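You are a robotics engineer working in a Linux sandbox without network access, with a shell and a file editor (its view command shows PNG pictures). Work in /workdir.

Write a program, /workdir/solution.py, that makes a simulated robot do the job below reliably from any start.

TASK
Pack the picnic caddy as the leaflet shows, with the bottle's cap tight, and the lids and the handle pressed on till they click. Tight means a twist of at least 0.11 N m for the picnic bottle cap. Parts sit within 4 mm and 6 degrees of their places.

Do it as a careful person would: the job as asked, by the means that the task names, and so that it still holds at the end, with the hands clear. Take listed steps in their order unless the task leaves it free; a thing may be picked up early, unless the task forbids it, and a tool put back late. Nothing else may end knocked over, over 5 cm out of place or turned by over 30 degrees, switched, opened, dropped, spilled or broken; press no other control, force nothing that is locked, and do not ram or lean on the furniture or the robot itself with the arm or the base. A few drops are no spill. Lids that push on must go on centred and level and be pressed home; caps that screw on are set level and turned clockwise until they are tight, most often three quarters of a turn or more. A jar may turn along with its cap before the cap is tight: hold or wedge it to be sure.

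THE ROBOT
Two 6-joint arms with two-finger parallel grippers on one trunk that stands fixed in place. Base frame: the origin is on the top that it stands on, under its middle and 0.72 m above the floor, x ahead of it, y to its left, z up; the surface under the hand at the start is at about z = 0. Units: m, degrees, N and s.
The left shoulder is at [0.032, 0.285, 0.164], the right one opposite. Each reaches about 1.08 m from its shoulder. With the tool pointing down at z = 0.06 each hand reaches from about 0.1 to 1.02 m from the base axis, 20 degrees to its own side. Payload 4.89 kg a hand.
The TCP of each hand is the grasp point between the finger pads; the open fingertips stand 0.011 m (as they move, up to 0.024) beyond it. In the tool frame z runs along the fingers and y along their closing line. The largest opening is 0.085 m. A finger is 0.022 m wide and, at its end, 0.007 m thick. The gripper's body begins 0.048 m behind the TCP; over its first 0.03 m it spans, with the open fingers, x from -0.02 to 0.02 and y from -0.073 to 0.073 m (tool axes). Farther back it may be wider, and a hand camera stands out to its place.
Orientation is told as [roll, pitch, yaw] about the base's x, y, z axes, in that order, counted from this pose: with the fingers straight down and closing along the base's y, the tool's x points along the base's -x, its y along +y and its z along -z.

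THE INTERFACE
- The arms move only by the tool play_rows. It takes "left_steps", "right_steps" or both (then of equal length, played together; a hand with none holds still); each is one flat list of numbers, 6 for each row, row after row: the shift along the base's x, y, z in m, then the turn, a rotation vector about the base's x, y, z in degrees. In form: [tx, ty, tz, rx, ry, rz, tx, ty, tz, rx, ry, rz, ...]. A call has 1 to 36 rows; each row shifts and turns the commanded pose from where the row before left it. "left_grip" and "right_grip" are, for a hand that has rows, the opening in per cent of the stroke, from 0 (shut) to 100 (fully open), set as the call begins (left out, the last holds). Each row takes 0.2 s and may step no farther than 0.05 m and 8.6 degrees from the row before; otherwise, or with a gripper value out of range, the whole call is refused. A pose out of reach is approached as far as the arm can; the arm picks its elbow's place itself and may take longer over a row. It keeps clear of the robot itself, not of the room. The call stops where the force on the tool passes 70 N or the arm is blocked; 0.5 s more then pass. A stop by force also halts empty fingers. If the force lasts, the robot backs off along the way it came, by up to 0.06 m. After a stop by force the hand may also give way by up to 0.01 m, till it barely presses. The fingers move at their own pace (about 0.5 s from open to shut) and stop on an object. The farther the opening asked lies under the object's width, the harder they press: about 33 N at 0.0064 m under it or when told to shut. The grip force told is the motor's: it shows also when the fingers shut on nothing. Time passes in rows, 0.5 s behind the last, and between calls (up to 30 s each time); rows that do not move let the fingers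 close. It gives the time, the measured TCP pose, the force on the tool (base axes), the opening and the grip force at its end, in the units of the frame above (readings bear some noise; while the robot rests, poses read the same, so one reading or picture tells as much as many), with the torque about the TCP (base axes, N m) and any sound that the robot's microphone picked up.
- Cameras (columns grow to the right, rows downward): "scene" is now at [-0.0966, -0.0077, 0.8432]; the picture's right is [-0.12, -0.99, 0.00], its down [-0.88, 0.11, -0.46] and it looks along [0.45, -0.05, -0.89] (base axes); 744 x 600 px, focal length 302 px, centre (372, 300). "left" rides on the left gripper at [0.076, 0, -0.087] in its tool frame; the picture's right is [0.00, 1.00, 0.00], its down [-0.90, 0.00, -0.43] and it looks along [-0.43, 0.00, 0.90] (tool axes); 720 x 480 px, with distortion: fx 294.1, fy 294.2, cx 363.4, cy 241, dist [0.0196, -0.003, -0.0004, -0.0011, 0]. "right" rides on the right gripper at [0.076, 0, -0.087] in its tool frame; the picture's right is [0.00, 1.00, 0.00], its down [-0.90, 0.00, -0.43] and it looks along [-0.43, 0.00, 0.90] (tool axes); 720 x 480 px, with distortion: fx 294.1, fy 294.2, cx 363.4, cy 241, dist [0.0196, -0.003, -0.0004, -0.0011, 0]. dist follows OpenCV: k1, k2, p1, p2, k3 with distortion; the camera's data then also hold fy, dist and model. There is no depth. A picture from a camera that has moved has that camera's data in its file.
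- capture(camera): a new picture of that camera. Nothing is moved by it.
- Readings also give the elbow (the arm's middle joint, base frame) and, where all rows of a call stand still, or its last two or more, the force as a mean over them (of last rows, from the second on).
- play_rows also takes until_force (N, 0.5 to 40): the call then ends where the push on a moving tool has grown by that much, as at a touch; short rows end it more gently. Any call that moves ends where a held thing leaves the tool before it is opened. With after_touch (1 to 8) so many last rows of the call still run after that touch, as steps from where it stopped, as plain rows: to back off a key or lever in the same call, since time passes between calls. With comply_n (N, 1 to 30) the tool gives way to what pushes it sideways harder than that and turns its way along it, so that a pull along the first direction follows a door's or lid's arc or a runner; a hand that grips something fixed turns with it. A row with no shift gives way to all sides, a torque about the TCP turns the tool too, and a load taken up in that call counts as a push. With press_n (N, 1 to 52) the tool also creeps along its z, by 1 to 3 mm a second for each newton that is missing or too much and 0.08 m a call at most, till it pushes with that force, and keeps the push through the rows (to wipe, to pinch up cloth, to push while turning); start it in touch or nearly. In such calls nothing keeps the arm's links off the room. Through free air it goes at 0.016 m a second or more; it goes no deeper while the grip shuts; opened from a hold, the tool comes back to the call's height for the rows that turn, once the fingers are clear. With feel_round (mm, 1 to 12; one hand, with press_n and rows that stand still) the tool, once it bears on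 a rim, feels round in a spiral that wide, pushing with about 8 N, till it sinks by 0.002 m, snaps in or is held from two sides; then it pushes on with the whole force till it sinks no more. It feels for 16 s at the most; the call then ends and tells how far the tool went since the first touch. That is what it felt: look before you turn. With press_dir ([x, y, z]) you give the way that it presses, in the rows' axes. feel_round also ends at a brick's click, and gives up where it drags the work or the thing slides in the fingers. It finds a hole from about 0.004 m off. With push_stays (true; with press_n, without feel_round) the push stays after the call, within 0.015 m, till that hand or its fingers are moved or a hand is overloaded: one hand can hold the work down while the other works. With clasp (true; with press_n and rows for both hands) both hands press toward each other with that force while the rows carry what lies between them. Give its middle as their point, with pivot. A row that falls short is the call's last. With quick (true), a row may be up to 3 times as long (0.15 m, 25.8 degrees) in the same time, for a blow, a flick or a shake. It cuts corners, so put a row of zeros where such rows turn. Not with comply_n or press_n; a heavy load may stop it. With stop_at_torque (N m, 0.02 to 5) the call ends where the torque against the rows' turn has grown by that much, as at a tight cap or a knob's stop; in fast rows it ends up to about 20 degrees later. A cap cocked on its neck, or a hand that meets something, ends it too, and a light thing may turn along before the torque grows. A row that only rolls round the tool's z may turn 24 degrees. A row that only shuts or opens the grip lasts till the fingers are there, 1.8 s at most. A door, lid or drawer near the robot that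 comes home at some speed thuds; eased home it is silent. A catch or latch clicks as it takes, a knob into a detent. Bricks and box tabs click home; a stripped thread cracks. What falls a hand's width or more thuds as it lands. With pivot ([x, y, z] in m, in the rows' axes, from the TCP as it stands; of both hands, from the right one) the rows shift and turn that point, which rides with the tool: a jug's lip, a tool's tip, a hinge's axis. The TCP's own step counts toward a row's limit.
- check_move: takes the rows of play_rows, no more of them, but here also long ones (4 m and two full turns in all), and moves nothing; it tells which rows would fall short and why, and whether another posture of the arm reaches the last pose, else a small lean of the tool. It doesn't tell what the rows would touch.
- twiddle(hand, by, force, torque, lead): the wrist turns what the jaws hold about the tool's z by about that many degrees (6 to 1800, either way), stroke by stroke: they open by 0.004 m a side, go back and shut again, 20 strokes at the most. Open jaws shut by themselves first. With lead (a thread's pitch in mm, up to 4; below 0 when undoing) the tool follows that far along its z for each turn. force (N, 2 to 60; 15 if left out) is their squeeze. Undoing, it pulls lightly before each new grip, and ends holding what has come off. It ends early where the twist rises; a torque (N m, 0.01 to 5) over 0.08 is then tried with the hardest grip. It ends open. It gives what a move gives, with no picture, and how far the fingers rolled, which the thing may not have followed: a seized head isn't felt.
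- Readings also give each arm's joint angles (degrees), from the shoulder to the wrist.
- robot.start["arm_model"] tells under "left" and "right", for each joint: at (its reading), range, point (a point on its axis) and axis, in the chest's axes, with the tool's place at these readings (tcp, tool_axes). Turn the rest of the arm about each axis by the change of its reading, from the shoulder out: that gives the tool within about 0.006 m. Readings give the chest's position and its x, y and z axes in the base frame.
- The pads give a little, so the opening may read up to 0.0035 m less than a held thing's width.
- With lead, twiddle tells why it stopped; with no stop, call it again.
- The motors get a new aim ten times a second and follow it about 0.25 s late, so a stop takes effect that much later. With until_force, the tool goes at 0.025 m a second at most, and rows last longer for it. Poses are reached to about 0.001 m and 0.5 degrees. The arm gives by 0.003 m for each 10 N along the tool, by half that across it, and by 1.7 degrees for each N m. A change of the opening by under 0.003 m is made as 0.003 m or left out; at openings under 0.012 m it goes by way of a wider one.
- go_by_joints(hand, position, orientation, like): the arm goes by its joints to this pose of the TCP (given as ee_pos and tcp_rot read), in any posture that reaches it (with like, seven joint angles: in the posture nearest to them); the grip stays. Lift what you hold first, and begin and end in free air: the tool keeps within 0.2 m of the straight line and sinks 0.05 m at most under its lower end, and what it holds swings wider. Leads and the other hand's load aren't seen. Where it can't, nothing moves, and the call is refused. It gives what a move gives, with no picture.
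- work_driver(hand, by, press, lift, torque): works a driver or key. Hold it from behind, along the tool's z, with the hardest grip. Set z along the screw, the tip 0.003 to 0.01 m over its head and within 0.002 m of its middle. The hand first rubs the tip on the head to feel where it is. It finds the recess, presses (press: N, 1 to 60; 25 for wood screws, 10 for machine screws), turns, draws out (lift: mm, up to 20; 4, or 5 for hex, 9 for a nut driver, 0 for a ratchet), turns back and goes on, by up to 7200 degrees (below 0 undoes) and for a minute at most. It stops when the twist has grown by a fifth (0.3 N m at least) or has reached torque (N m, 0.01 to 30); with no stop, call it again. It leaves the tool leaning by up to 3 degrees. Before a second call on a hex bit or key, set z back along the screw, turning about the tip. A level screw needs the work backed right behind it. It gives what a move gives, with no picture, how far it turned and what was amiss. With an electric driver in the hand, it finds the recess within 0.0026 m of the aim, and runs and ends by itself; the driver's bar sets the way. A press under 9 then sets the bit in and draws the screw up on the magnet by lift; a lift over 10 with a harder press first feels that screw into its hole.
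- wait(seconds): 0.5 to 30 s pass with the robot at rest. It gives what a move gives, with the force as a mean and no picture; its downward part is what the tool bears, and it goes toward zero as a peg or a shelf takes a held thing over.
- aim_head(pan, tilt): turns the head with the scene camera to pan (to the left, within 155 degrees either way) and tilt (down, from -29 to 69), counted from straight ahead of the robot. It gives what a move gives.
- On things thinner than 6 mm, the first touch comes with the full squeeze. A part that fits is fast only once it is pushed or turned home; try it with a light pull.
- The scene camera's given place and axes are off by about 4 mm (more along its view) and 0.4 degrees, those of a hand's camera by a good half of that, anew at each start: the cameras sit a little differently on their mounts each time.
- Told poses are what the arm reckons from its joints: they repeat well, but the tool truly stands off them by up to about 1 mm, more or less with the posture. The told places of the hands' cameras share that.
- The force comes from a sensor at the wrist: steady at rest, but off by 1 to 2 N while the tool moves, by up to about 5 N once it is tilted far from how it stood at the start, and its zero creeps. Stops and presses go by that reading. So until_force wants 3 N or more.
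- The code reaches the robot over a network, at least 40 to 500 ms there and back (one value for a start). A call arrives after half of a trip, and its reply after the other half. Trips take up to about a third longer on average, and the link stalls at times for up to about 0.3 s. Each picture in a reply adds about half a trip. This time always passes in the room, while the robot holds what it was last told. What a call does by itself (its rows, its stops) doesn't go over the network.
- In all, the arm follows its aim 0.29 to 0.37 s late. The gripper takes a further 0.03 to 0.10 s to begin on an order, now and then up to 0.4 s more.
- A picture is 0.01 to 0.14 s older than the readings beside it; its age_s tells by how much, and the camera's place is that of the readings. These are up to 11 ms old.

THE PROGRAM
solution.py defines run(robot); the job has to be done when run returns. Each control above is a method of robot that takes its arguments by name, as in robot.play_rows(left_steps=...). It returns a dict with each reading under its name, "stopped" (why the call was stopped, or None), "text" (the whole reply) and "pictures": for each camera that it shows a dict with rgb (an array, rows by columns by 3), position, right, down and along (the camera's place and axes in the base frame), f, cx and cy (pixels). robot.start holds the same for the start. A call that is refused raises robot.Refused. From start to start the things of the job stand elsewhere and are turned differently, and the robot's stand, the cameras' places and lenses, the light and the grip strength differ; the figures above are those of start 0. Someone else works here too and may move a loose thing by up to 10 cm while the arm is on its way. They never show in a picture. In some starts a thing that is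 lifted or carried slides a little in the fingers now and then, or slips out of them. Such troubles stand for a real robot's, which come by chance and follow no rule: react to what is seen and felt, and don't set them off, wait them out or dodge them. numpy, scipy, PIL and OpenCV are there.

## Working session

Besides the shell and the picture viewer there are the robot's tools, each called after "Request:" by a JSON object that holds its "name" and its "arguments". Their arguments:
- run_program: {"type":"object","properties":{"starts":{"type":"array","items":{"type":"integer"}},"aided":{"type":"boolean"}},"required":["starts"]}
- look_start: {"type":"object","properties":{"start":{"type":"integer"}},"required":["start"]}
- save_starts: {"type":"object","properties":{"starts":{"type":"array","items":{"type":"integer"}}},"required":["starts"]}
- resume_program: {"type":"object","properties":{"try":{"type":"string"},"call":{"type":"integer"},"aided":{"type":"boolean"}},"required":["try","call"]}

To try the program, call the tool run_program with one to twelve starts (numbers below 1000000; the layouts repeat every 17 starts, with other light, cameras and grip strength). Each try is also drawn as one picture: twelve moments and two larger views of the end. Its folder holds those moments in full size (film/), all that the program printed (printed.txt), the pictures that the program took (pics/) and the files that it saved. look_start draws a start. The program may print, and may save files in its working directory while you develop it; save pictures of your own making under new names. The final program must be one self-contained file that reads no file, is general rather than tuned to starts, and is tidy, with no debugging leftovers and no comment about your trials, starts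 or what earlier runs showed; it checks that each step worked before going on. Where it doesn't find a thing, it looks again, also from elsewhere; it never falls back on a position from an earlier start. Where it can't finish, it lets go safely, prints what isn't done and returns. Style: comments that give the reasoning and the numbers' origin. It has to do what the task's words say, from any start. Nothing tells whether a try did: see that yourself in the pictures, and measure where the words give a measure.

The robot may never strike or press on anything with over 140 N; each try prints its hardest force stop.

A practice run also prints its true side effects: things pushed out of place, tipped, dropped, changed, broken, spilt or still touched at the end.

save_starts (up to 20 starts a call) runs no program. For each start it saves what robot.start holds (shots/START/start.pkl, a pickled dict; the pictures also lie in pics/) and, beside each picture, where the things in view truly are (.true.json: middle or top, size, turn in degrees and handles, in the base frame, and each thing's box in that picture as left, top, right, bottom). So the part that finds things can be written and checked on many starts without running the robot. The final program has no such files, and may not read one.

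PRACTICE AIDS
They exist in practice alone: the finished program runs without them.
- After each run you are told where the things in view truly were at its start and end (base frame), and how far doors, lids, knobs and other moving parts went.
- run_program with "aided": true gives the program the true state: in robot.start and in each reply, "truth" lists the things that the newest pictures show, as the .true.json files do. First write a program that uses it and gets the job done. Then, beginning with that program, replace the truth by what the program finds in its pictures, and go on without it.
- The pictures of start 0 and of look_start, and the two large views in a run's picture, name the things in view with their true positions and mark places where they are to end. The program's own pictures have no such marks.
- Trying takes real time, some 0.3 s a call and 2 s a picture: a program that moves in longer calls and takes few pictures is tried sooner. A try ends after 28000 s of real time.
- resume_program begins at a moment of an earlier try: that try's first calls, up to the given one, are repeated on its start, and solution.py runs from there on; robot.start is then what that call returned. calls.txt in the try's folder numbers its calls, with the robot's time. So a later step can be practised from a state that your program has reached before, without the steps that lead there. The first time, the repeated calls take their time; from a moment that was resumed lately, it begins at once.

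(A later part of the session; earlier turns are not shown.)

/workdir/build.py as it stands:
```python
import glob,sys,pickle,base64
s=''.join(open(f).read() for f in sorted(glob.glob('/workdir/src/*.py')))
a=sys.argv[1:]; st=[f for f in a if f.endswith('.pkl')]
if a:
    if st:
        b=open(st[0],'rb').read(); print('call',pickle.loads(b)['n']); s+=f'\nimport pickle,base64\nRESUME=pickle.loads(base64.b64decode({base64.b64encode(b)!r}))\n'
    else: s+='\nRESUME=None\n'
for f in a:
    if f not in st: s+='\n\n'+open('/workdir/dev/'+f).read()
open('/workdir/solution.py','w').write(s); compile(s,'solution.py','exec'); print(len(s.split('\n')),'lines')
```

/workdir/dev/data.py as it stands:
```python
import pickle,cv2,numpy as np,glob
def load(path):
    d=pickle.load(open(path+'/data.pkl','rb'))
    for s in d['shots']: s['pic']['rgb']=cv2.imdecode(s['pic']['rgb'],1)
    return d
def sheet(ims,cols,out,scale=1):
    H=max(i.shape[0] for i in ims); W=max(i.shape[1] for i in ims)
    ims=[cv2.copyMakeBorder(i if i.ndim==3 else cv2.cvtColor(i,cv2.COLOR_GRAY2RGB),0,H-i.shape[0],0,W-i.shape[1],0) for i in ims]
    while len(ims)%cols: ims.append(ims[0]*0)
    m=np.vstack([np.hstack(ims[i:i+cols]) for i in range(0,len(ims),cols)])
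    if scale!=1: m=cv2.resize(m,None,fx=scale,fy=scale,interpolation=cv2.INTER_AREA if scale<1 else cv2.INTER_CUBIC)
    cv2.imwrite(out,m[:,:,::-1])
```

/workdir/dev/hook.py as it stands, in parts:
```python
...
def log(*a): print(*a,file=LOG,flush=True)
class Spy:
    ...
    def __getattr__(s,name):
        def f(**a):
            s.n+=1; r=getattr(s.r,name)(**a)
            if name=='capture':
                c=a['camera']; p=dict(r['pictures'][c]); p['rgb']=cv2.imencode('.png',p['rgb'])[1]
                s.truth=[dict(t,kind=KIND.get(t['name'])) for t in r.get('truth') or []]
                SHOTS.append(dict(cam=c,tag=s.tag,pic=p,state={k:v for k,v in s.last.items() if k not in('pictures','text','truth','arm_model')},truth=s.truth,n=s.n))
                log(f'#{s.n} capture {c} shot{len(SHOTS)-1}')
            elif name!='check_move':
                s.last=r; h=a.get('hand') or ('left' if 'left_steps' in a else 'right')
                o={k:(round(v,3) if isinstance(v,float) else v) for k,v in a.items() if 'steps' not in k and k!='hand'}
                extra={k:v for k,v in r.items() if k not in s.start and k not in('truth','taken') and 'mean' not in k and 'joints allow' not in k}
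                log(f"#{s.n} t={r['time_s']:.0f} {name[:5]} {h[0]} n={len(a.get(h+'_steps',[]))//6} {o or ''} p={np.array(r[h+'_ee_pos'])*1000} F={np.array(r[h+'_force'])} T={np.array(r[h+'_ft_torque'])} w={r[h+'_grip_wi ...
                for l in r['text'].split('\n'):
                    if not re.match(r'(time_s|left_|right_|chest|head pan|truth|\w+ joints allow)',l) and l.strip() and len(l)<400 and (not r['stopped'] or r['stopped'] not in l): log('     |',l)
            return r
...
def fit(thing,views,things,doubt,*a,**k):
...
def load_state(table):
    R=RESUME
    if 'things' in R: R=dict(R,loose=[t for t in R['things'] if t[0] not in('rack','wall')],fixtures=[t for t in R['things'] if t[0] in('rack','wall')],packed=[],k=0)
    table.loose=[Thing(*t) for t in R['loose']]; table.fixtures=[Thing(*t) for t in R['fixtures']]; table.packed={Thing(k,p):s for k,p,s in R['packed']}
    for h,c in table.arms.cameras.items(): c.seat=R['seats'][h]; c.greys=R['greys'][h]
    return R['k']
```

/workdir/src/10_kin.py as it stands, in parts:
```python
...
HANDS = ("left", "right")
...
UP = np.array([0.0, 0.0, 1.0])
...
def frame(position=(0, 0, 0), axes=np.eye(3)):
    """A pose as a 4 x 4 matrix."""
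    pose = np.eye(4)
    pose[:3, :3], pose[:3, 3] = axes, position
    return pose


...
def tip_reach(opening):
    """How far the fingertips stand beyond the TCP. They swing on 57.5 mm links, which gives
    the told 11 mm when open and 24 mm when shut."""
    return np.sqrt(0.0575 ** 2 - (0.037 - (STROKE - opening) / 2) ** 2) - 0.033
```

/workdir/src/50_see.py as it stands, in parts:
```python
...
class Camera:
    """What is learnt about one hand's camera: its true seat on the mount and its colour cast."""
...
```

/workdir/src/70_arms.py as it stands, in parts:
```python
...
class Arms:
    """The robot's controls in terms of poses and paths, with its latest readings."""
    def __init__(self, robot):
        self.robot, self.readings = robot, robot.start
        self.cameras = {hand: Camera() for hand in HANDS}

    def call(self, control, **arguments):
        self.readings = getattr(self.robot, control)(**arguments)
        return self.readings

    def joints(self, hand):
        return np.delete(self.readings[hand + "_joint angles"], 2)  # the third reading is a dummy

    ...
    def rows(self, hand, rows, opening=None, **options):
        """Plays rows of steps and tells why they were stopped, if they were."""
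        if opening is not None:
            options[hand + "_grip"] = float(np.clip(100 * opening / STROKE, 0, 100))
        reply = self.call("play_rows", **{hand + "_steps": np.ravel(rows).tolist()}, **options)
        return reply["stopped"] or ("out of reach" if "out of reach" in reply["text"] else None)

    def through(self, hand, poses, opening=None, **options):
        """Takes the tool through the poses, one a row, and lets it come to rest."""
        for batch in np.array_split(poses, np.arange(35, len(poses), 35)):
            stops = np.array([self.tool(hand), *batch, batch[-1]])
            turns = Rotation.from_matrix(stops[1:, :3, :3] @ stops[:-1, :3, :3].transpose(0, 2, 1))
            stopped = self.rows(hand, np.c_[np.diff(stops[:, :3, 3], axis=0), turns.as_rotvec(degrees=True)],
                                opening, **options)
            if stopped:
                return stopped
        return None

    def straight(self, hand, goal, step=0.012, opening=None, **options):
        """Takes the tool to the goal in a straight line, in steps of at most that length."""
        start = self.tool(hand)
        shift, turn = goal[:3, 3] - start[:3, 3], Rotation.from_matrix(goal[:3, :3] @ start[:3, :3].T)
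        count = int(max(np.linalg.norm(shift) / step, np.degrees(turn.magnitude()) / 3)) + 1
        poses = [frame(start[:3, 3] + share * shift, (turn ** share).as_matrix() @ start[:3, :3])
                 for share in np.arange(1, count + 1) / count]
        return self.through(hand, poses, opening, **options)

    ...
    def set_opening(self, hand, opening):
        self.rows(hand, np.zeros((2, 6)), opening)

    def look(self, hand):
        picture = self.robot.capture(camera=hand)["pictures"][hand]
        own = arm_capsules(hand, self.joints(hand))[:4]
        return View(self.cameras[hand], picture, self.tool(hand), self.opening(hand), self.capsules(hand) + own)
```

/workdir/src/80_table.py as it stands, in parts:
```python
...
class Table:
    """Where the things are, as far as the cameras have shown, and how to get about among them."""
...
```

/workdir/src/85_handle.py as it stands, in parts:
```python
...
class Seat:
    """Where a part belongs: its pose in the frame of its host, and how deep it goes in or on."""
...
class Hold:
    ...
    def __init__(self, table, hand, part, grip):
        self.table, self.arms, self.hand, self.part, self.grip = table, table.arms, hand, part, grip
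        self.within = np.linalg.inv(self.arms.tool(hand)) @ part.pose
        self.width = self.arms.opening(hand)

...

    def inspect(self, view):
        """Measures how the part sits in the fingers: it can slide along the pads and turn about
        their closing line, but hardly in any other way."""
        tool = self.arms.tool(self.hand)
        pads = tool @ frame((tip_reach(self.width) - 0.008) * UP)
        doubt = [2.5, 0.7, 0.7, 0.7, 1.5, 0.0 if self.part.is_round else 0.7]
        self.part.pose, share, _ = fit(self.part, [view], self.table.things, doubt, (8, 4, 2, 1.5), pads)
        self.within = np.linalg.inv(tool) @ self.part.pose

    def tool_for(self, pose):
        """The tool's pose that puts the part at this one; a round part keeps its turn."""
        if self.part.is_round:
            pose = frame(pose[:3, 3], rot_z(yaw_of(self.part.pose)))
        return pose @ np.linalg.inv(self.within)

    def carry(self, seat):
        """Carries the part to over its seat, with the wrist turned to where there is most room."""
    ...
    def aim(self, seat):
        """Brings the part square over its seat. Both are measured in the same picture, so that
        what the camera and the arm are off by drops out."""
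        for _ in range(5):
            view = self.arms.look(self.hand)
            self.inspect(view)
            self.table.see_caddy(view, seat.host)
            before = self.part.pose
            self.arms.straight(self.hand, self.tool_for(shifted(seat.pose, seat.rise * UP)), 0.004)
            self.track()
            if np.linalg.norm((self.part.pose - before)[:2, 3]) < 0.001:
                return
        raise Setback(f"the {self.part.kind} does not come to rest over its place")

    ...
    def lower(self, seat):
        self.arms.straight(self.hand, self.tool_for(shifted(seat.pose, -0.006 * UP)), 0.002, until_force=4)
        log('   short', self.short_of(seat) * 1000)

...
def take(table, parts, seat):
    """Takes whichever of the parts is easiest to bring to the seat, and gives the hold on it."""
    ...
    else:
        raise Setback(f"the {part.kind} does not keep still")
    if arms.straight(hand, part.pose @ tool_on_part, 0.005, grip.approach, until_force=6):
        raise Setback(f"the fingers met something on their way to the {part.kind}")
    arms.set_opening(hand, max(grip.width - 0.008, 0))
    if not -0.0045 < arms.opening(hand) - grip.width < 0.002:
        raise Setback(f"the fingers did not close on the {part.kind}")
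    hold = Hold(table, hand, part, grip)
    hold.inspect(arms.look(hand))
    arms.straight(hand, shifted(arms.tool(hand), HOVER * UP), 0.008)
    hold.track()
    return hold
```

```bash
cd /workdir && cat > /tmp/q.py <<'E'
import sys; sys.path.insert(0,'dev')
from data import *
d=load('runs/010_start15')
for i in (4,9,10,11):
    s=d['shots'][i]
    for t in s['truth']:
        if t['kind'] in('cap','bottle'): print(i,{k:v for k,v in t.items() if k not in('box','kind','name')})
sheet([d['shots'][i]['pic']['rgb'] for i in (3,7,9,11)],2,'/tmp/a.png')
E
python /tmp/q.py; grep -h "stopped in row" runs/010_start15/log.txt | head -1 | sed 's/.*stopped/stopped/'
```

```text
4 {'centre': [0.309, -0.222, 0.089], 'size': [0.056, 0.056, 0.166], 'yaw': 149.0, 'tilt': 0, 'foot_top_z': [0.006, 0.172]}
4 {'centre': [0.35, -0.497, 0.011], 'size': [0.041, 0.041, 0.021], 'yaw': -112.0, 'tilt': 0, 'foot_top_z': [0.0, 0.021]}
9 {'centre': [0.309, -0.222, 0.089], 'size': [0.056, 0.056, 0.166], 'yaw': 149.0, 'tilt': 0, 'foot_top_z': [0.006, 0.172]}
9 {'centre': [0.309, -0.223, 0.195], 'size': [0.041, 0.041, 0.021], 'yaw': -12.0, 'tilt': 2, 'foot_top_z': [0.184, 0.206]}
10 {'centre': [0.307, -0.219, 0.089], 'size': [0.056, 0.056, 0.166], 'yaw': -63.0, 'tilt': 0, 'foot_top_z': [0.006, 0.172]}
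10 {'centre': [0.307, -0.219, 0.168], 'size': [0.041, 0.041, 0.021], 'yaw': -152.0, 'tilt': 0, 'foot_top_z': [0.158, 0.179]}
11 {'centre': [0.307, -0.219, 0.089], 'size': [0.056, 0.056, 0.166], 'yaw': -63.0, 'tilt': 0, 'foot_top_z': [0.006, 0.172]}
11 {'centre': [0.307, -0.219, 0.168], 'size': [0.041, 0.041, 0.021], 'yaw': -152.0, 'tilt': 0, 'foot_top_z': [0.158, 0.179]}
stopped in row 24 (right hand)': "the force on the tool changed by as much as was asked; the commanded pose now lies on the row's line, as far along as the tool got"}
```

View /tmp/a.png

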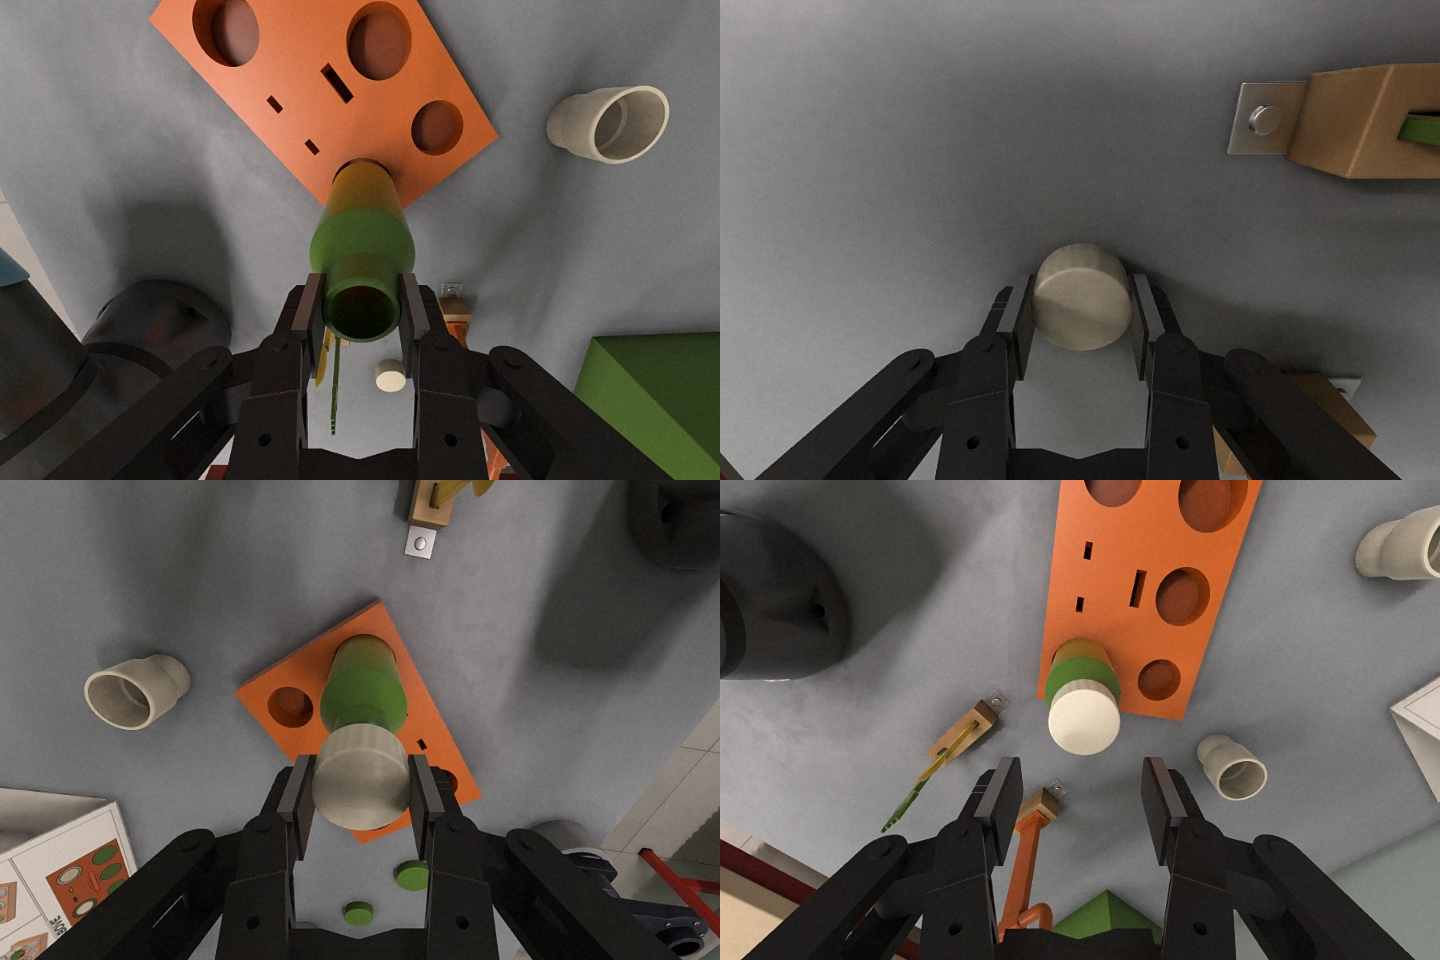

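```bash
cd /workdir
python - <<'E'
p='/workdir/src/70_arms.py'; s=open(p).read()
s=s.replace('''        self.cameras = {hand: Camera() for hand in HANDS}
''','''        self.cameras = {hand: Camera() for hand in HANDS}
        self.aims = {}  # the commanded poses, where they are known
''')
s=s.replace('''        if opening is not None:
            options[hand + "_grip"]''','''        self.aims.pop(hand, None)
        if opening is not None:
            options[hand + "_grip"]''')
a=s.index('    def through('); b=s.index('    def straight(')
s=s[:a]+'''    def through(self, hand, poses, opening=None, **options):
        """Takes the tool through the poses, one a row, and lets it come to rest. Rows count from
        the commanded pose, which friction keeps the measured one up to 0.7 mm away from."""
        for batch in np.array_split(poses, np.arange(35, len(poses), 35)):
            stops = np.array([self.aims.get(hand, self.tool(hand)), *batch, batch[-1]])
            turns = Rotation.from_matrix(stops[1:, :3, :3] @ stops[:-1, :3, :3].transpose(0, 2, 1))
            stopped = self.rows(hand, np.c_[np.diff(stops[:, :3, 3], axis=0), turns.as_rotvec(degrees=True)],
                                opening, **options)
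            if stopped:
                return stopped
            self.aims[hand] = batch[-1]
        log('     off',(self.tool(hand)-poses[-1])[:3,3]*1000, Rotation.from_matrix(self.tool(hand)[:3,:3]@poses[-1][:3,:3].T).as_rotvec(degrees=True))
        return None

'''+s[b:]
s=s.replace('''        self.rows(hand, np.zeros((2, 6)), opening)
''','''        self.through(hand, [self.aims.get(hand, self.tool(hand))], opening)
''')
open(p,'w').write(s)
p='/workdir/src/85_handle.py'; s=open(p).read()
a=s.index('    def inspect('); b=s.index('    def tool_for(')
s=s[:a]+'''    def inspect(self, view):
        """Measures how the part sits in the fingers: it can slide along the pads and turn about
        their closing line, but hardly in any other way."""
        tool = self.arms.tool(self.hand)
        pads = tool @ frame((tip_reach(self.width) - 0.008) * UP)
        doubt = [2.5, 0.7, 0.3, 0.1, 0.15, 0.0 if self.part.is_round else 0.3]
        self.part.pose = tool @ self.taken
        fit(self.part, [view], self.table.things, [4,0.7,4,0.3,5,0], (8, 4, 2, 1.5), pads)
        self.part.pose, share, _ = fit(self.part, [view], self.table.things, doubt, (8, 4, 2, 1.5), pads)
        self.within = np.linalg.inv(tool) @ self.part.pose

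'''+s[b:]
s=s.replace("        self.within = np.linalg.inv(self.arms.tool(hand)) @ part.pose\n","        self.within = self.taken = np.linalg.inv(self.arms.tool(hand)) @ part.pose\n")
s=s.replace("[:2, 3]) < 0.001:","[:2, 3]) < 0.002:")
s=s.replace("    hold.inspect(arms.look(hand))\n","")
open(p,'w').write(s)
p='/workdir/dev/hook.py'; s=open(p).read()
s=s.replace("r['stopped'] or '',extra or '')","'STOP '+r['stopped'][:60] if r['stopped'] else '',{k:v for k,v in extra.items() if 'stopped' not in k} or '',np.array(r[h+'_mean force']) if h+'_mean force' in r and 'press_n' in a else '')")
s=s.replace("and (not r['stopped'] or r['stopped'] not in l)","and not l.startswith('stopped') and l.split(':')[0] not in extra")
open(p,'w').write(s)
E
cat > dev/exp3.py <<'E'
def run(robot):
    arms=Arms(robot); table=Table(arms); load_state(table)
    packed={p.kind:p for p in table.packed}
    seat=Seat(packed['bottle'],frame(0.154*UP),0.012)
    hold=take(table,[p for p in table.loose if p.kind=='cap'],seat); h=hold.hand
    hold.carry(seat); hold.aim(seat); hold.lower(seat)
    def tr():
        arms.look(h); log('   ',arms.joints(h)[5],[(t['kind'],t['yaw'],t['tilt'],t['foot_top_z']) for t in SPY.truth if t['kind'] in('cap','bottle','caddy')])
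    def turn(deg,step,**o):
        n=int(abs(deg)/step); return arms.rows(h,[[0,0,0,0,0,-np.sign(deg)*step]]*n+[[0]*6],**o)
    def regrip():
        arms.set_opening(h,0.055); turn(-(arms.joints(h)[5]+150),20); arms.set_opening(h,0.03)
    tr(); 
    for i in range(30):
        if arms.joints(h)[5]>130: regrip()
        s=turn(40,4,press_n=20,stop_at_torque=0.15); tr()
        if s: break
    arms.call('wait',seconds=1.)
    for i in range(3):
        s=turn(10,1,press_n=20,stop_at_torque=0.05); tr()
    arms.set_opening(h,0.055); tr()
E
python build.py exp3.py hook.py runs/010_start15/state1.pkl
```

```text
call 60
1415 lines
```

Request:
{"name": "resume_program", "arguments": {"try": "010_start15", "call": 60, "aided": true}}

```text
start 15: the program ran to its end; ended at 242 s after 58 calls; force stops 0; side effects: none; picture: runs/011_start15/film.png
truly, at the start (base frame, m): picnic caddy middle [0.289, -0.136, 0.018], turned 130.0 degrees; small picnic tub middle [0.539, 0.343, 0.025], turned -175.0 degrees; medium picnic tub middle [0.401, 0.171, 0.03], turned 78.0 degrees; large picnic tub middle [0.328, 0.285, 0.035], turned 73.0 degrees; picnic bottle middle [0.506, -0.055, 0.083], turned 129.0 degrees; picnic beaker middle [0.509, -0.165, 0.034], turned -69.0 degrees; picnic beaker middle [0.42, 0.071, 0.034], turned -176.0 degrees; picnic fork middle [0.282, -0.406, 0.074], turned -90.0 degrees; picnic spoon middle [0.278, -0.354, 0.073], turned -90.0 degrees; small tub lid middle [0.243, 0.208, 0.007], turned 174.0 degrees; medium tub lid middle [0.177, 0.095, 0.007], turned -136.0 degrees; large tub lid middle [0.234, 0.442, 0.007], turned 142.0 degrees; picnic bottle cap middle [0.35, -0.497, 0.011], turned -112.0 degrees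; caddy handle middle [0.42, -0.4, 0.108], turned -90.0 degrees; leaflet middle [0.685, 0.234, 0.133], turned -89.0 degrees; picnic gift box middle [0.71, -0.55, 0.105], turned -86.0 degrees
truly, at the end (base frame, m): picnic caddy middle [0.289, -0.136, 0.018], turned 130.0 degrees; small picnic tub middle [0.539, 0.343, 0.025], turned -175.0 degrees; medium picnic tub middle [0.401, 0.171, 0.03], turned 78.0 degrees; large picnic tub middle [0.328, 0.285, 0.035], turned 73.0 degrees; picnic bottle middle [0.311, -0.222, 0.089], turned 144.0 degrees; picnic beaker middle [0.509, -0.165, 0.034], turned -69.0 degrees; picnic beaker middle [0.42, 0.071, 0.034], turned -176.0 degrees; picnic fork middle [0.282, -0.406, 0.074], turned -90.0 degrees; picnic spoon middle [0.278, -0.354, 0.073], turned -90.0 degrees; small tub lid middle [0.243, 0.208, 0.007], turned 174.0 degrees; medium tub lid middle [0.177, 0.095, 0.007], turned -136.0 degrees; large tub lid middle [0.234, 0.442, 0.007], turned 142.0 degrees; picnic bottle cap middle [0.311, -0.222, 0.166], turned 18.0 degrees; caddy handle middle [0.42, -0.4, 0.108], turned -90.0 degrees
calls 118 shots 23 sim 242s real 120s
```

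```bash
cd /workdir && cat > lg <<'E'
#!/bin/bash
# lg [run] : compact log
d=$(ls -d runs/${1:-*}* | tail -1); sed 's/  */ /g; s/\[ /[/g; s/ \]/]/g; s/play_ //; s/'"'"'//g' $d/log.txt | cut -c1-${W:-220}
E
chmod +x lg; ./lg | grep -v capture
```

```text
 plan right lean 0 cost 1.66
#61 t=149 r n=2 {right_grip: 100.0} p=[309. -224.7 232.3] F=[-0.6 0. -0.5] T=[-0.01 -0.08 -0.01] w=85.1/0 
 off [0. 0. -0.1] [0. 0. 0.]
#62 t=155 r n=24 p=[348.9 -495.8 83.] F=[-0.3 0.3 0.4] T=[-0.05 -0.06 -0.02] w=85.1/0 
 off [0.49 0.87 0.23] [-0. -0.1 -0.2]
 fit cap d=[0.52 -0.36 0.] r=[0. 0. 0.] share=0.84 n=62 err=[-1.1 -0. -0.5]
#64 t=156 r n=3 p=[349.2 -496.2 68.1] F=[-0.1 0.5 0.5] T=[-0.08 -0.01 0.01] w=85.1/0 
 off [0.27 0.83 0.33] [-0. -0.1 -0.2]
 fit cap d=[0.2 0.03 0.] r=[0. 0. 0.] share=0.84 n=62 err=[-0.9 0. -0.5]
#66 t=159 r n=10 {until_force: 6, right_grip: 74.118} p=[349.8 -496.7 27.7] F=[-0.6 0. 0.4] T=[-0.01 -0.1 0.] w=63.4/0 
 off [0.67 0.3 -0.07] [-0. -0.1 -0.2]
#67 t=161 r n=2 {right_grip: 38.824} p=[349.8 -496.7 27.9] F=[-0.4 0.1 0.5] T=[0. -0.05 -0.01] w=40.9/32 
 off [0.67 0.3 0.13] [-0. -0.1 -0.2]
#68 t=164 r n=8 p=[350.4 -496.4 82.6] F=[-0.6 0. -0.3] T=[0.01 -0.09 -0.02] w=40.9/32 
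 off [0.6 0.3 -0.3] [0. 0. 0.]
#69 t=168 r n=15 p=[310.5 -222.6 211.5] F=[-0.2 -0.2 0.1] T=[0.03 -0.02 0.] w=40.9/32 
 off [0.86 0.09 -0.29] [-0. 0. -0.17]
 fit cap d=[-0.84 -0.05 -1.01] r=[-0.01 -0.6 0.] share=0.87 n=33 err=[0.7 -0.9 -0.9]
 fit cap d=[-1.33 0.12 -0.04] r=[-0. -0.01 0.] share=0.63 n=33 err=[1.2 -0.8 -1.9]
 fit caddy d=[-0. -0.3 0.06] r=[0. 0. -0.07] share=0.92 n=213 err=[-0.8 0.1 -0.1]
 fit bottle d=[-0.17 -0.69 0.01] r=[0.24 -0.07 -0.] share=0.41 n=56 err=[0.7 -0.5 -0.]
#71 t=169 r n=2 p=[310.5 -222.7 211.5] F=[-0.2 0. 0.5] T=[0.01 -0.02 -0.01] w=40.9/31 
 off [1.14 -0.51 -0.31] [0. -0.01 0.]
#72 t=173 r n=16 {until_force: 4} p=[310.7 -222.4 185.6] F=[-0.5 -0.1 0.7] T=[0. -0.06 0.] w=40.9/32 STOP stopped in row 15 (right hand): the force on the tool change 
 short -2.2129703214512353
 13.7 [(caddy, 130.0, 0, [0.0, 0.036]), (bottle, 149.0, 0, [0.006, 0.172]), (cap, -107.0, 0, [0.16, 0.181])]
#74 t=176 r n=11 {press_n: 20, stop_at_torque: 0.15} p=[311.1 -221.9 185.1] F=[-1.7 -1.2 18.6] T=[-0.02 0.1 0.] w=40.9/31 
 53.9 [(caddy, 130.0, 0, [0.0, 0.036]), (bottle, 149.0, 0, [0.006, 0.172]), (cap, -147.0, 0, [0.159, 0.181])]
#76 t=179 r n=11 {press_n: 20, stop_at_torque: 0.15} p=[310.9 -221.8 184.7] F=[-1.6 -1.2 18.8] T=[-0.02 0.13 0.02] w=40.9/32 
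 94.2 [(caddy, 130.0, 0, [0.0, 0.036]), (bottle, 148.0, 0, [0.006, 0.172]), (cap, 173.0, 0, [0.159, 0.18])]
#78 t=182 r n=11 {press_n: 20, stop_at_torque: 0.15} p=[310.9 -221.7 184.3] F=[-1.8 -1.2 18.8] T=[0. 0.08 0.01] w=40.9/32 
 134.1 [(caddy, 130.0, 0, [0.0, 0.036]), (bottle, 148.0, 0, [0.006, 0.172]), (cap, 133.0, 0, [0.159, 0.18])]
#80 t=184 r n=2 {right_grip: 64.706} p=[310.9 -221.8 184.4] F=[-0.4 0.1 0.3] T=[-0.02 -0.08 -0.01] w=54.8/0 
 off [0. -0.1 0.1] [0. 0. 0.]
#81 t=188 r n=15 p=[310.2 -222.3 176.5] F=[-0.3 -0.1 0.1] T=[-0.01 -0.05 -0.02] w=54.8/0 
#82 t=189 r n=2 {right_grip: 35.294} p=[310.2 -222.1 177.2] F=[-0.5 0.3 0.1] T=[-0.04 -0.07 -0.02] w=40.9/39 
 off [0. 0.2 0.7] [0. 0. 0.]
#83 t=192 r n=11 {press_n: 20, stop_at_torque: 0.15} p=[311.2 -221.8 177.] F=[-3.2 -0.5 21.4] T=[-0.09 0.22 0.] w=40.9/38 
 -106.2 [(caddy, 130.0, 0, [0.0, 0.036]), (bottle, 148.0, 0, [0.006, 0.172]), (cap, 93.0, 0, [0.159, 0.18])]
#85 t=196 r n=11 {press_n: 20, stop_at_torque: 0.15} p=[311. -222.1 176.7] F=[-1.5 1. 21.1] T=[-0.04 0.11 0.01] w=40.9/40 
 -66.4 [(caddy, 130.0, 0, [0.0, 0.036]), (bottle, 147.0, 0, [0.006, 0.172]), (cap, 53.0, 0, [0.158, 0.179])]
#87 t=199 r n=11 {press_n: 20, stop_at_torque: 0.15} p=[311.2 -222.2 176.1] F=[-0.8 0.9 18.5] T=[-0.02 0.1 -0.01] w=40.9/39 
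 -26.4 [(caddy, 130.0, 0, [0.0, 0.036]), (bottle, 147.0, 0, [0.006, 0.172]), (cap, 13.0, 0, [0.158, 0.179])]
#89 t=202 r n=11 {press_n: 20, stop_at_torque: 0.15} p=[311.5 -221.9 175.8] F=[-2. -0.8 21.4] T=[-0.08 0.1 0.01] w=40.9/40 
 13.8 [(caddy, 130.0, 0, [0.0, 0.036]), (bottle, 147.0, 0, [0.006, 0.172]), (cap, -27.0, 0, [0.158, 0.179])]
#91 t=205 r n=11 {press_n: 20, stop_at_torque: 0.15} p=[311.4 -221.9 175.5] F=[-1.4 -1.1 18.3] T=[-0.04 0.14 0.02] w=40.9/40 
 53.9 [(caddy, 130.0, 0, [0.0, 0.036]), (bottle, 147.0, 0, [0.006, 0.172]), (cap, -67.0, 0, [0.157, 0.178])]
#93 t=208 r n=11 {press_n: 20, stop_at_torque: 0.15} p=[311.2 -222. 175.1] F=[-2.3 -0.9 21.3] T=[-0.05 0.1 0.01] w=40.9/40 
 94.2 [(caddy, 130.0, 0, [0.0, 0.036]), (bottle, 146.0, 0, [0.006, 0.172]), (cap, -108.0, 0, [0.157, 0.178])]
#95 t=211 r n=11 {press_n: 20, stop_at_torque: 0.15} p=[311. -222.1 174.8] F=[-1.7 -0.7 21.2] T=[-0.07 0.16 0.01] w=40.9/39 
 134.1 [(caddy, 130.0, 0, [0.0, 0.036]), (bottle, 146.0, 0, [0.006, 0.172]), (cap, -147.0, 0, [0.157, 0.178])]
#97 t=213 r n=2 {right_grip: 64.706} p=[311. -222.3 174.8] F=[-0.2 0.6 0.3] T=[-0.08 -0.03 -0.02] w=55.1/0 
 off [0. -0.2 0.] [0. 0. -0.1]
#98 t=217 r n=15 p=[309.9 -222.1 167.1] F=[-0.5 0.4 0.1] T=[-0.07 -0.07 -0.01] w=55.4/0 
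#99 t=218 r n=2 {right_grip: 35.294} p=[310. -222.1 167.3] F=[-0.8 0.5 1.] T=[-0.03 -0.1 -0.01] w=40.3/36 
 off [0.1 0. 0.2] [0. 0. 0.1]
#100 t=221 r n=11 {press_n: 20, stop_at_torque: 0.15} p=[310.6 -222. 166.9] F=[-1.6 1.3 21.1] T=[-0.02 0.07 0.01] w=40.3/36 
 -106.7 [(caddy, 130.0, 0, [0.0, 0.036]), (bottle, 145.0, 0, [0.006, 0.172]), (cap, 173.0, 0, [0.156, 0.177])]
#102 t=224 r n=11 {press_n: 20, stop_at_torque: 0.15} p=[310.9 -221.6 166.5] F=[-0.8 0.6 22.] T=[-0.09 0.19 -0.01] w=40.3/36 
 -66.6 [(caddy, 130.0, 0, [0.0, 0.036]), (bottle, 145.0, 0, [0.006, 0.172]), (cap, 133.0, 0, [0.156, 0.177])]
#104 t=228 r n=11 {press_n: 20, stop_at_torque: 0.15} p=[311.4 -221.9 166.3] F=[0.6 -0.5 18.5] T=[0.01 0.08 0.] w=40.3/36 
 -26.3 [(caddy, 130.0, 0, [0.0, 0.036]), (bottle, 145.0, 0, [0.006, 0.172]), (cap, 92.0, 0, [0.156, 0.177])]
#106 t=231 r n=11 {press_n: 20, stop_at_torque: 0.15} p=[311.3 -221.9 165.9] F=[0.7 -0.5 18.5] T=[-0.09 0.05 0.01] w=40.3/35 
 13.8 [(caddy, 130.0, 0, [0.0, 0.036]), (bottle, 145.0, 0, [0.006, 0.172]), (cap, 53.0, 0, [0.155, 0.176])]
#108 t=234 r n=11 {press_n: 20, stop_at_torque: 0.15} p=[311. -222.1 165.8] F=[-0.6 1. 1.6] T=[0.07 -0.02 -0.02] w=40.3/36 STOP stopped in row 10 (right hand): the torque grew by the amoun 
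 45.8 [(caddy, 130.0, 0, [0.0, 0.036]), (bottle, 145.0, 0, [0.006, 0.172]), (cap, 21.0, 0, [0.155, 0.176])]
#110 t=236 wait r n=0 {seconds: 1.0} p=[311.1 -222.2 165.8] F=[-1. 0.1 0.5] T=[0.08 -0.03 -0.01] w=40.3/35 
#111 t=237 r n=11 {press_n: 20, stop_at_torque: 0.05} p=[311.7 -221.7 165.8] F=[-0.9 0.1 0.6] T=[0. -0.09 -0.01] w=40.3/36 STOP stopped in row 3 (right hand): the torque grew by the amount 
 47.6 [(caddy, 130.0, 0, [0.0, 0.036]), (bottle, 143.0, 0, [0.006, 0.172]), (cap, 19.0, 0, [0.155, 0.176])]
#113 t=239 r n=11 {press_n: 20, stop_at_torque: 0.05} p=[311.7 -221.7 165.8] F=[-0.9 -0.3 1.4] T=[0. -0.09 -0.02] w=40.3/36 STOP stopped in row 3 (right hand): the torque grew by the amount 
 48.0 [(caddy, 130.0, 0, [0.0, 0.036]), (bottle, 144.0, 0, [0.006, 0.172]), (cap, 19.0, 0, [0.155, 0.176])]
#115 t=240 r n=11 {press_n: 20, stop_at_torque: 0.05} p=[311.8 -221.7 165.8] F=[-0.7 -0.1 1.3] T=[-0.05 -0.09 -0.02] w=40.3/36 STOP stopped in row 3 (right hand): the torque grew by the amount 
 48.5 [(caddy, 130.0, 0, [0.0, 0.036]), (bottle, 144.0, 0, [0.006, 0.172]), (cap, 18.0, 0, [0.155, 0.176])]
#117 t=242 r n=2 {right_grip: 64.706} p=[311.7 -221.7 165.8] F=[-0.4 0.3 -0.2] T=[-0.05 -0.06 -0.02] w=55.1/0 
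 off [-0.1 0. 0.] [0. 0. 0.]
 48.5 [(caddy, 130.0, 0, [0.0, 0.036]), (bottle, 144.0, 0, [0.006, 0.172]), (cap, 18.0, 0, [0.155, 0.176])]
```

```bash
cd /workdir && cat > dev/exp3.py <<'E'
def run(robot):
    arms=Arms(robot); h='right'
    def tr():
        arms.look(h); log('   ',arms.joints(h)[5],[(t['kind'],t['yaw'],t['foot_top_z']) for t in SPY.truth if t['kind'] in('cap','bottle','caddy')])
    def turn(deg,step,**o):
        n=int(abs(deg)/step); return arms.rows(h,[[0,0,0,0,0,-np.sign(deg)*step]]*n+[[0]*6],**o)
    turn(24,4,press_n=20,push_stays=True)
    for i in range(10):
        turn(1.5,1.5,press_n=20,push_stays=True); tr()
    turn(8,2,press_n=20,push_stays=True); tr()
    for i in range(3):
        turn(6,2,press_n=35,push_stays=True); tr()
    turn(8,2,press_n=35,stop_at_torque=0.2); log(arms.readings['text'])
E
python build.py exp3.py hook.py
```

```text
1406 lines
```

Request:
{"name": "resume_program", "arguments": {"try": "011_start15", "call": 107, "aided": true}}

```text
start 15: the program ran to its end; ended at 255 s after 30 calls; force stops 0; side effects: picnic bottle is still touched; picnic cap is still touched; picture: runs/012_start15/film.png
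truly, at the start (base frame, m): picnic caddy middle [0.289, -0.136, 0.018], turned 130.0 degrees; small picnic tub middle [0.539, 0.343, 0.025], turned -175.0 degrees; medium picnic tub middle [0.401, 0.171, 0.03], turned 78.0 degrees; large picnic tub middle [0.328, 0.285, 0.035], turned 73.0 degrees; picnic bottle middle [0.506, -0.055, 0.083], turned 129.0 degrees; picnic beaker middle [0.509, -0.165, 0.034], turned -69.0 degrees; picnic beaker middle [0.42, 0.071, 0.034], turned -176.0 degrees; picnic fork middle [0.282, -0.406, 0.074], turned -90.0 degrees; picnic spoon middle [0.278, -0.354, 0.073], turned -90.0 degrees; small tub lid middle [0.243, 0.208, 0.007], turned 174.0 degrees; medium tub lid middle [0.177, 0.095, 0.007], turned -136.0 degrees; large tub lid middle [0.234, 0.442, 0.007], turned 142.0 degrees; picnic bottle cap middle [0.35, -0.497, 0.011], turned -112.0 degrees; caddy handle middle [0.42, -0.4, 0.108], turned -90.0 degrees; leaflet middle [0.685, 0.234, 0.133], turned -89.0 degrees; picnic gift box middle [0.71, -0.55, 0.105], turned -86.0 degrees
truly, at the end (base frame, m): picnic caddy middle [0.289, -0.136, 0.018], turned 130.0 degrees; small picnic tub middle [0.539, 0.343, 0.025], turned -175.0 degrees; medium picnic tub middle [0.401, 0.171, 0.03], turned 78.0 degrees; large picnic tub middle [0.328, 0.285, 0.035], turned 73.0 degrees; picnic bottle middle [0.312, -0.222, 0.089], turned 142.0 degrees; picnic beaker middle [0.509, -0.165, 0.034], turned -69.0 degrees; picnic beaker middle [0.42, 0.071, 0.034], turned -176.0 degrees; picnic fork middle [0.282, -0.406, 0.074], turned -90.0 degrees; picnic spoon middle [0.278, -0.354, 0.073], turned -90.0 degrees; small tub lid middle [0.243, 0.208, 0.007], turned 174.0 degrees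; medium tub lid middle [0.177, 0.095, 0.007], turned -136.0 degrees; large tub lid middle [0.234, 0.442, 0.007], turned 142.0 degrees; picnic bottle cap middle [0.312, -0.222, 0.165], turned -24.0 degrees; caddy handle middle [0.42, -0.4, 0.108], turned -90.0 degrees
calls 30 shots 14 sim 255s real 116s
```

```bash
cd /workdir && W=300 ./lg | grep -v "capture\|^truth\|^left"
```

```text
#1 t=232 r n=7 {press_n: 20, push_stays: True} p=[311.2 -222.1 167.4] F=[-1.2 -0.9 18.7] T=[-0.06 0.06 0.] w=40.9/37 {right_still pressing with: 20} 
#2 t=233 r n=2 {press_n: 20, push_stays: True} p=[311. -222.2 167.4] F=[-0.8 -0.1 18.7] T=[-0.12 0.08 0.] w=40.9/37 {right_still pressing with: 20} 
 39.4 [(caddy, 130.0, [0.0, 0.036]), (bottle, 144.0, [0.006, 0.172]), (cap, 23.0, [0.155, 0.176])]
#4 t=235 r n=2 {press_n: 20, push_stays: True} p=[311.1 -222.1 167.4] F=[-1.5 -0.7 18.8] T=[-0.07 0.03 0.] w=40.9/37 {right_still pressing with: 20} 
 40.7 [(caddy, 130.0, [0.0, 0.036]), (bottle, 144.0, [0.006, 0.172]), (cap, 21.0, [0.155, 0.176])]
#6 t=236 r n=2 {press_n: 20, push_stays: True} p=[311.1 -222. 167.3] F=[-1.4 -1.1 21.4] T=[-0.03 0.14 -0.01] w=40.9/36 {right_still pressing with: 20} 
 42.3 [(caddy, 130.0, [0.0, 0.036]), (bottle, 144.0, [0.006, 0.172]), (cap, 20.0, [0.155, 0.176])]
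#8 t=238 r n=2 {press_n: 20, push_stays: True} p=[311.4 -222. 167.3] F=[-1.4 -0.6 21.2] T=[-0.11 -0.07 0.01] w=40.9/37 {right_still pressing with: 20} 
 43.7 [(caddy, 130.0, [0.0, 0.036]), (bottle, 143.0, [0.006, 0.172]), (cap, 18.0, [0.155, 0.176])]
#10 t=239 r n=2 {press_n: 20, push_stays: True} p=[311.2 -222.1 167.3] F=[-1.4 -0.5 18.7] T=[-0.02 -0.01 0.] w=40.9/37 {right_still pressing with: 20} 
 45.4 [(caddy, 130.0, [0.0, 0.036]), (bottle, 143.0, [0.006, 0.172]), (cap, 17.0, [0.155, 0.176])]
#12 t=240 r n=2 {press_n: 20, push_stays: True} p=[311.2 -222. 167.3] F=[-1.8 -0.6 21.4] T=[-0.11 0.09 0.] w=40.9/37 {right_still pressing with: 20} 
 47.1 [(caddy, 130.0, [0.0, 0.036]), (bottle, 143.0, [0.006, 0.172]), (cap, 15.0, [0.155, 0.176])]
#14 t=242 r n=2 {press_n: 20, push_stays: True} p=[311.3 -222. 167.3] F=[-2.2 -1.2 21.5] T=[-0.03 0.06 0.01] w=40.9/37 {right_still pressing with: 20} 
 48.4 [(caddy, 130.0, [0.0, 0.036]), (bottle, 143.0, [0.006, 0.172]), (cap, 14.0, [0.155, 0.176])]
#16 t=243 r n=2 {press_n: 20, push_stays: True} p=[311.2 -222.1 167.3] F=[-1.4 -0.7 21.8] T=[-0.01 0.11 0.] w=40.9/37 {right_still pressing with: 20} 
 50.1 [(caddy, 130.0, [0.0, 0.036]), (bottle, 143.0, [0.006, 0.172]), (cap, 12.0, [0.155, 0.176])]
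#18 t=244 r n=2 {press_n: 20, push_stays: True} p=[311.3 -222.5 167.3] F=[-1.5 0.4 20.1] T=[0.01 0.08 0.01] w=40.9/37 {right_still pressing with: 20} 
 51.4 [(caddy, 130.0, [0.0, 0.036]), (bottle, 143.0, [0.006, 0.172]), (cap, 11.0, [0.155, 0.176])]
#20 t=246 r n=2 {press_n: 20, push_stays: True} p=[311.4 -222.3 167.2] F=[-1.6 0. 21.3] T=[0.04 0.05 0.] w=40.9/37 {right_still pressing with: 20} 
 52.8 [(caddy, 130.0, [0.0, 0.036]), (bottle, 143.0, [0.006, 0.172]), (cap, 9.0, [0.155, 0.176])]
#22 t=248 r n=5 {press_n: 20, push_stays: True} p=[311.3 -222. 167.2] F=[-1.9 -0.7 18.8] T=[-0.07 0. 0.] w=40.9/37 {right_still pressing with: 20} 
 61.0 [(caddy, 130.0, [0.0, 0.036]), (bottle, 143.0, [0.006, 0.172]), (cap, 1.0, [0.155, 0.176])]
#24 t=249 r n=4 {press_n: 35, push_stays: True} p=[312.4 -222.2 166.6] F=[-5. 0.1 34.] T=[-0.08 0.02 0.] w=40.9/36 {right_still pressing with: 35} 
 66.8 [(caddy, 130.0, [0.0, 0.036]), (bottle, 142.0, [0.006, 0.172]), (cap, -5.0, [0.155, 0.176])]
#26 t=251 r n=4 {press_n: 35, push_stays: True} p=[312.2 -222.1 166.2] F=[-4.5 -0.7 34.8] T=[-0.2 0.08 -0.04] w=40.9/37 {right_still pressing with: 35} 
 72.9 [(caddy, 130.0, [0.0, 0.036]), (bottle, 142.0, [0.006, 0.172]), (cap, -11.0, [0.155, 0.176])]
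#28 t=253 r n=4 {press_n: 35, push_stays: True} p=[311.9 -221.9 166.2] F=[-3.4 -1.4 34.4] T=[-0.07 0.1 -0.01] w=40.9/37 {right_still pressing with: 35} 
 79.2 [(caddy, 130.0, [0.0, 0.036]), (bottle, 142.0, [0.006, 0.172]), (cap, -17.0, [0.155, 0.176])]
#30 t=255 r n=5 {press_n: 35, stop_at_torque: 0.2} p=[312.3 -222. 164.8] F=[-5.1 -1.5 34.7] T=[-0.16 0.2 0.04] w=40.3/37 
time_s: 255.3
right_ee_pos: [0.3123, -0.222, 0.1648]
right_tcp_rot: [0.0, -0.6, -73.2]
right_force: [-5.1, -1.5, 34.7]
right_ft_torque: [-0.16, 0.2, 0.04]
right_grip_width: 0.0403
right_finger_force: 36.7
right_joint angles: [13.9, -23.8, 0.0, 135.7, 112.0, 90.6, 87.1]
right_elbow: [-0.108, -0.4541, 0.5529]
right joints allow a turn about the tools z of: [80.0, -260.0]
chest position: [0.0, -0.0001, 0.164]
chest axes: [[1.0, 0.0, 0.0004], [0.0, 1.0, -0.0003], [-0.0004, 0.0003, 1.0]]
head pan, tilt: [-2.5, 61.1]
```

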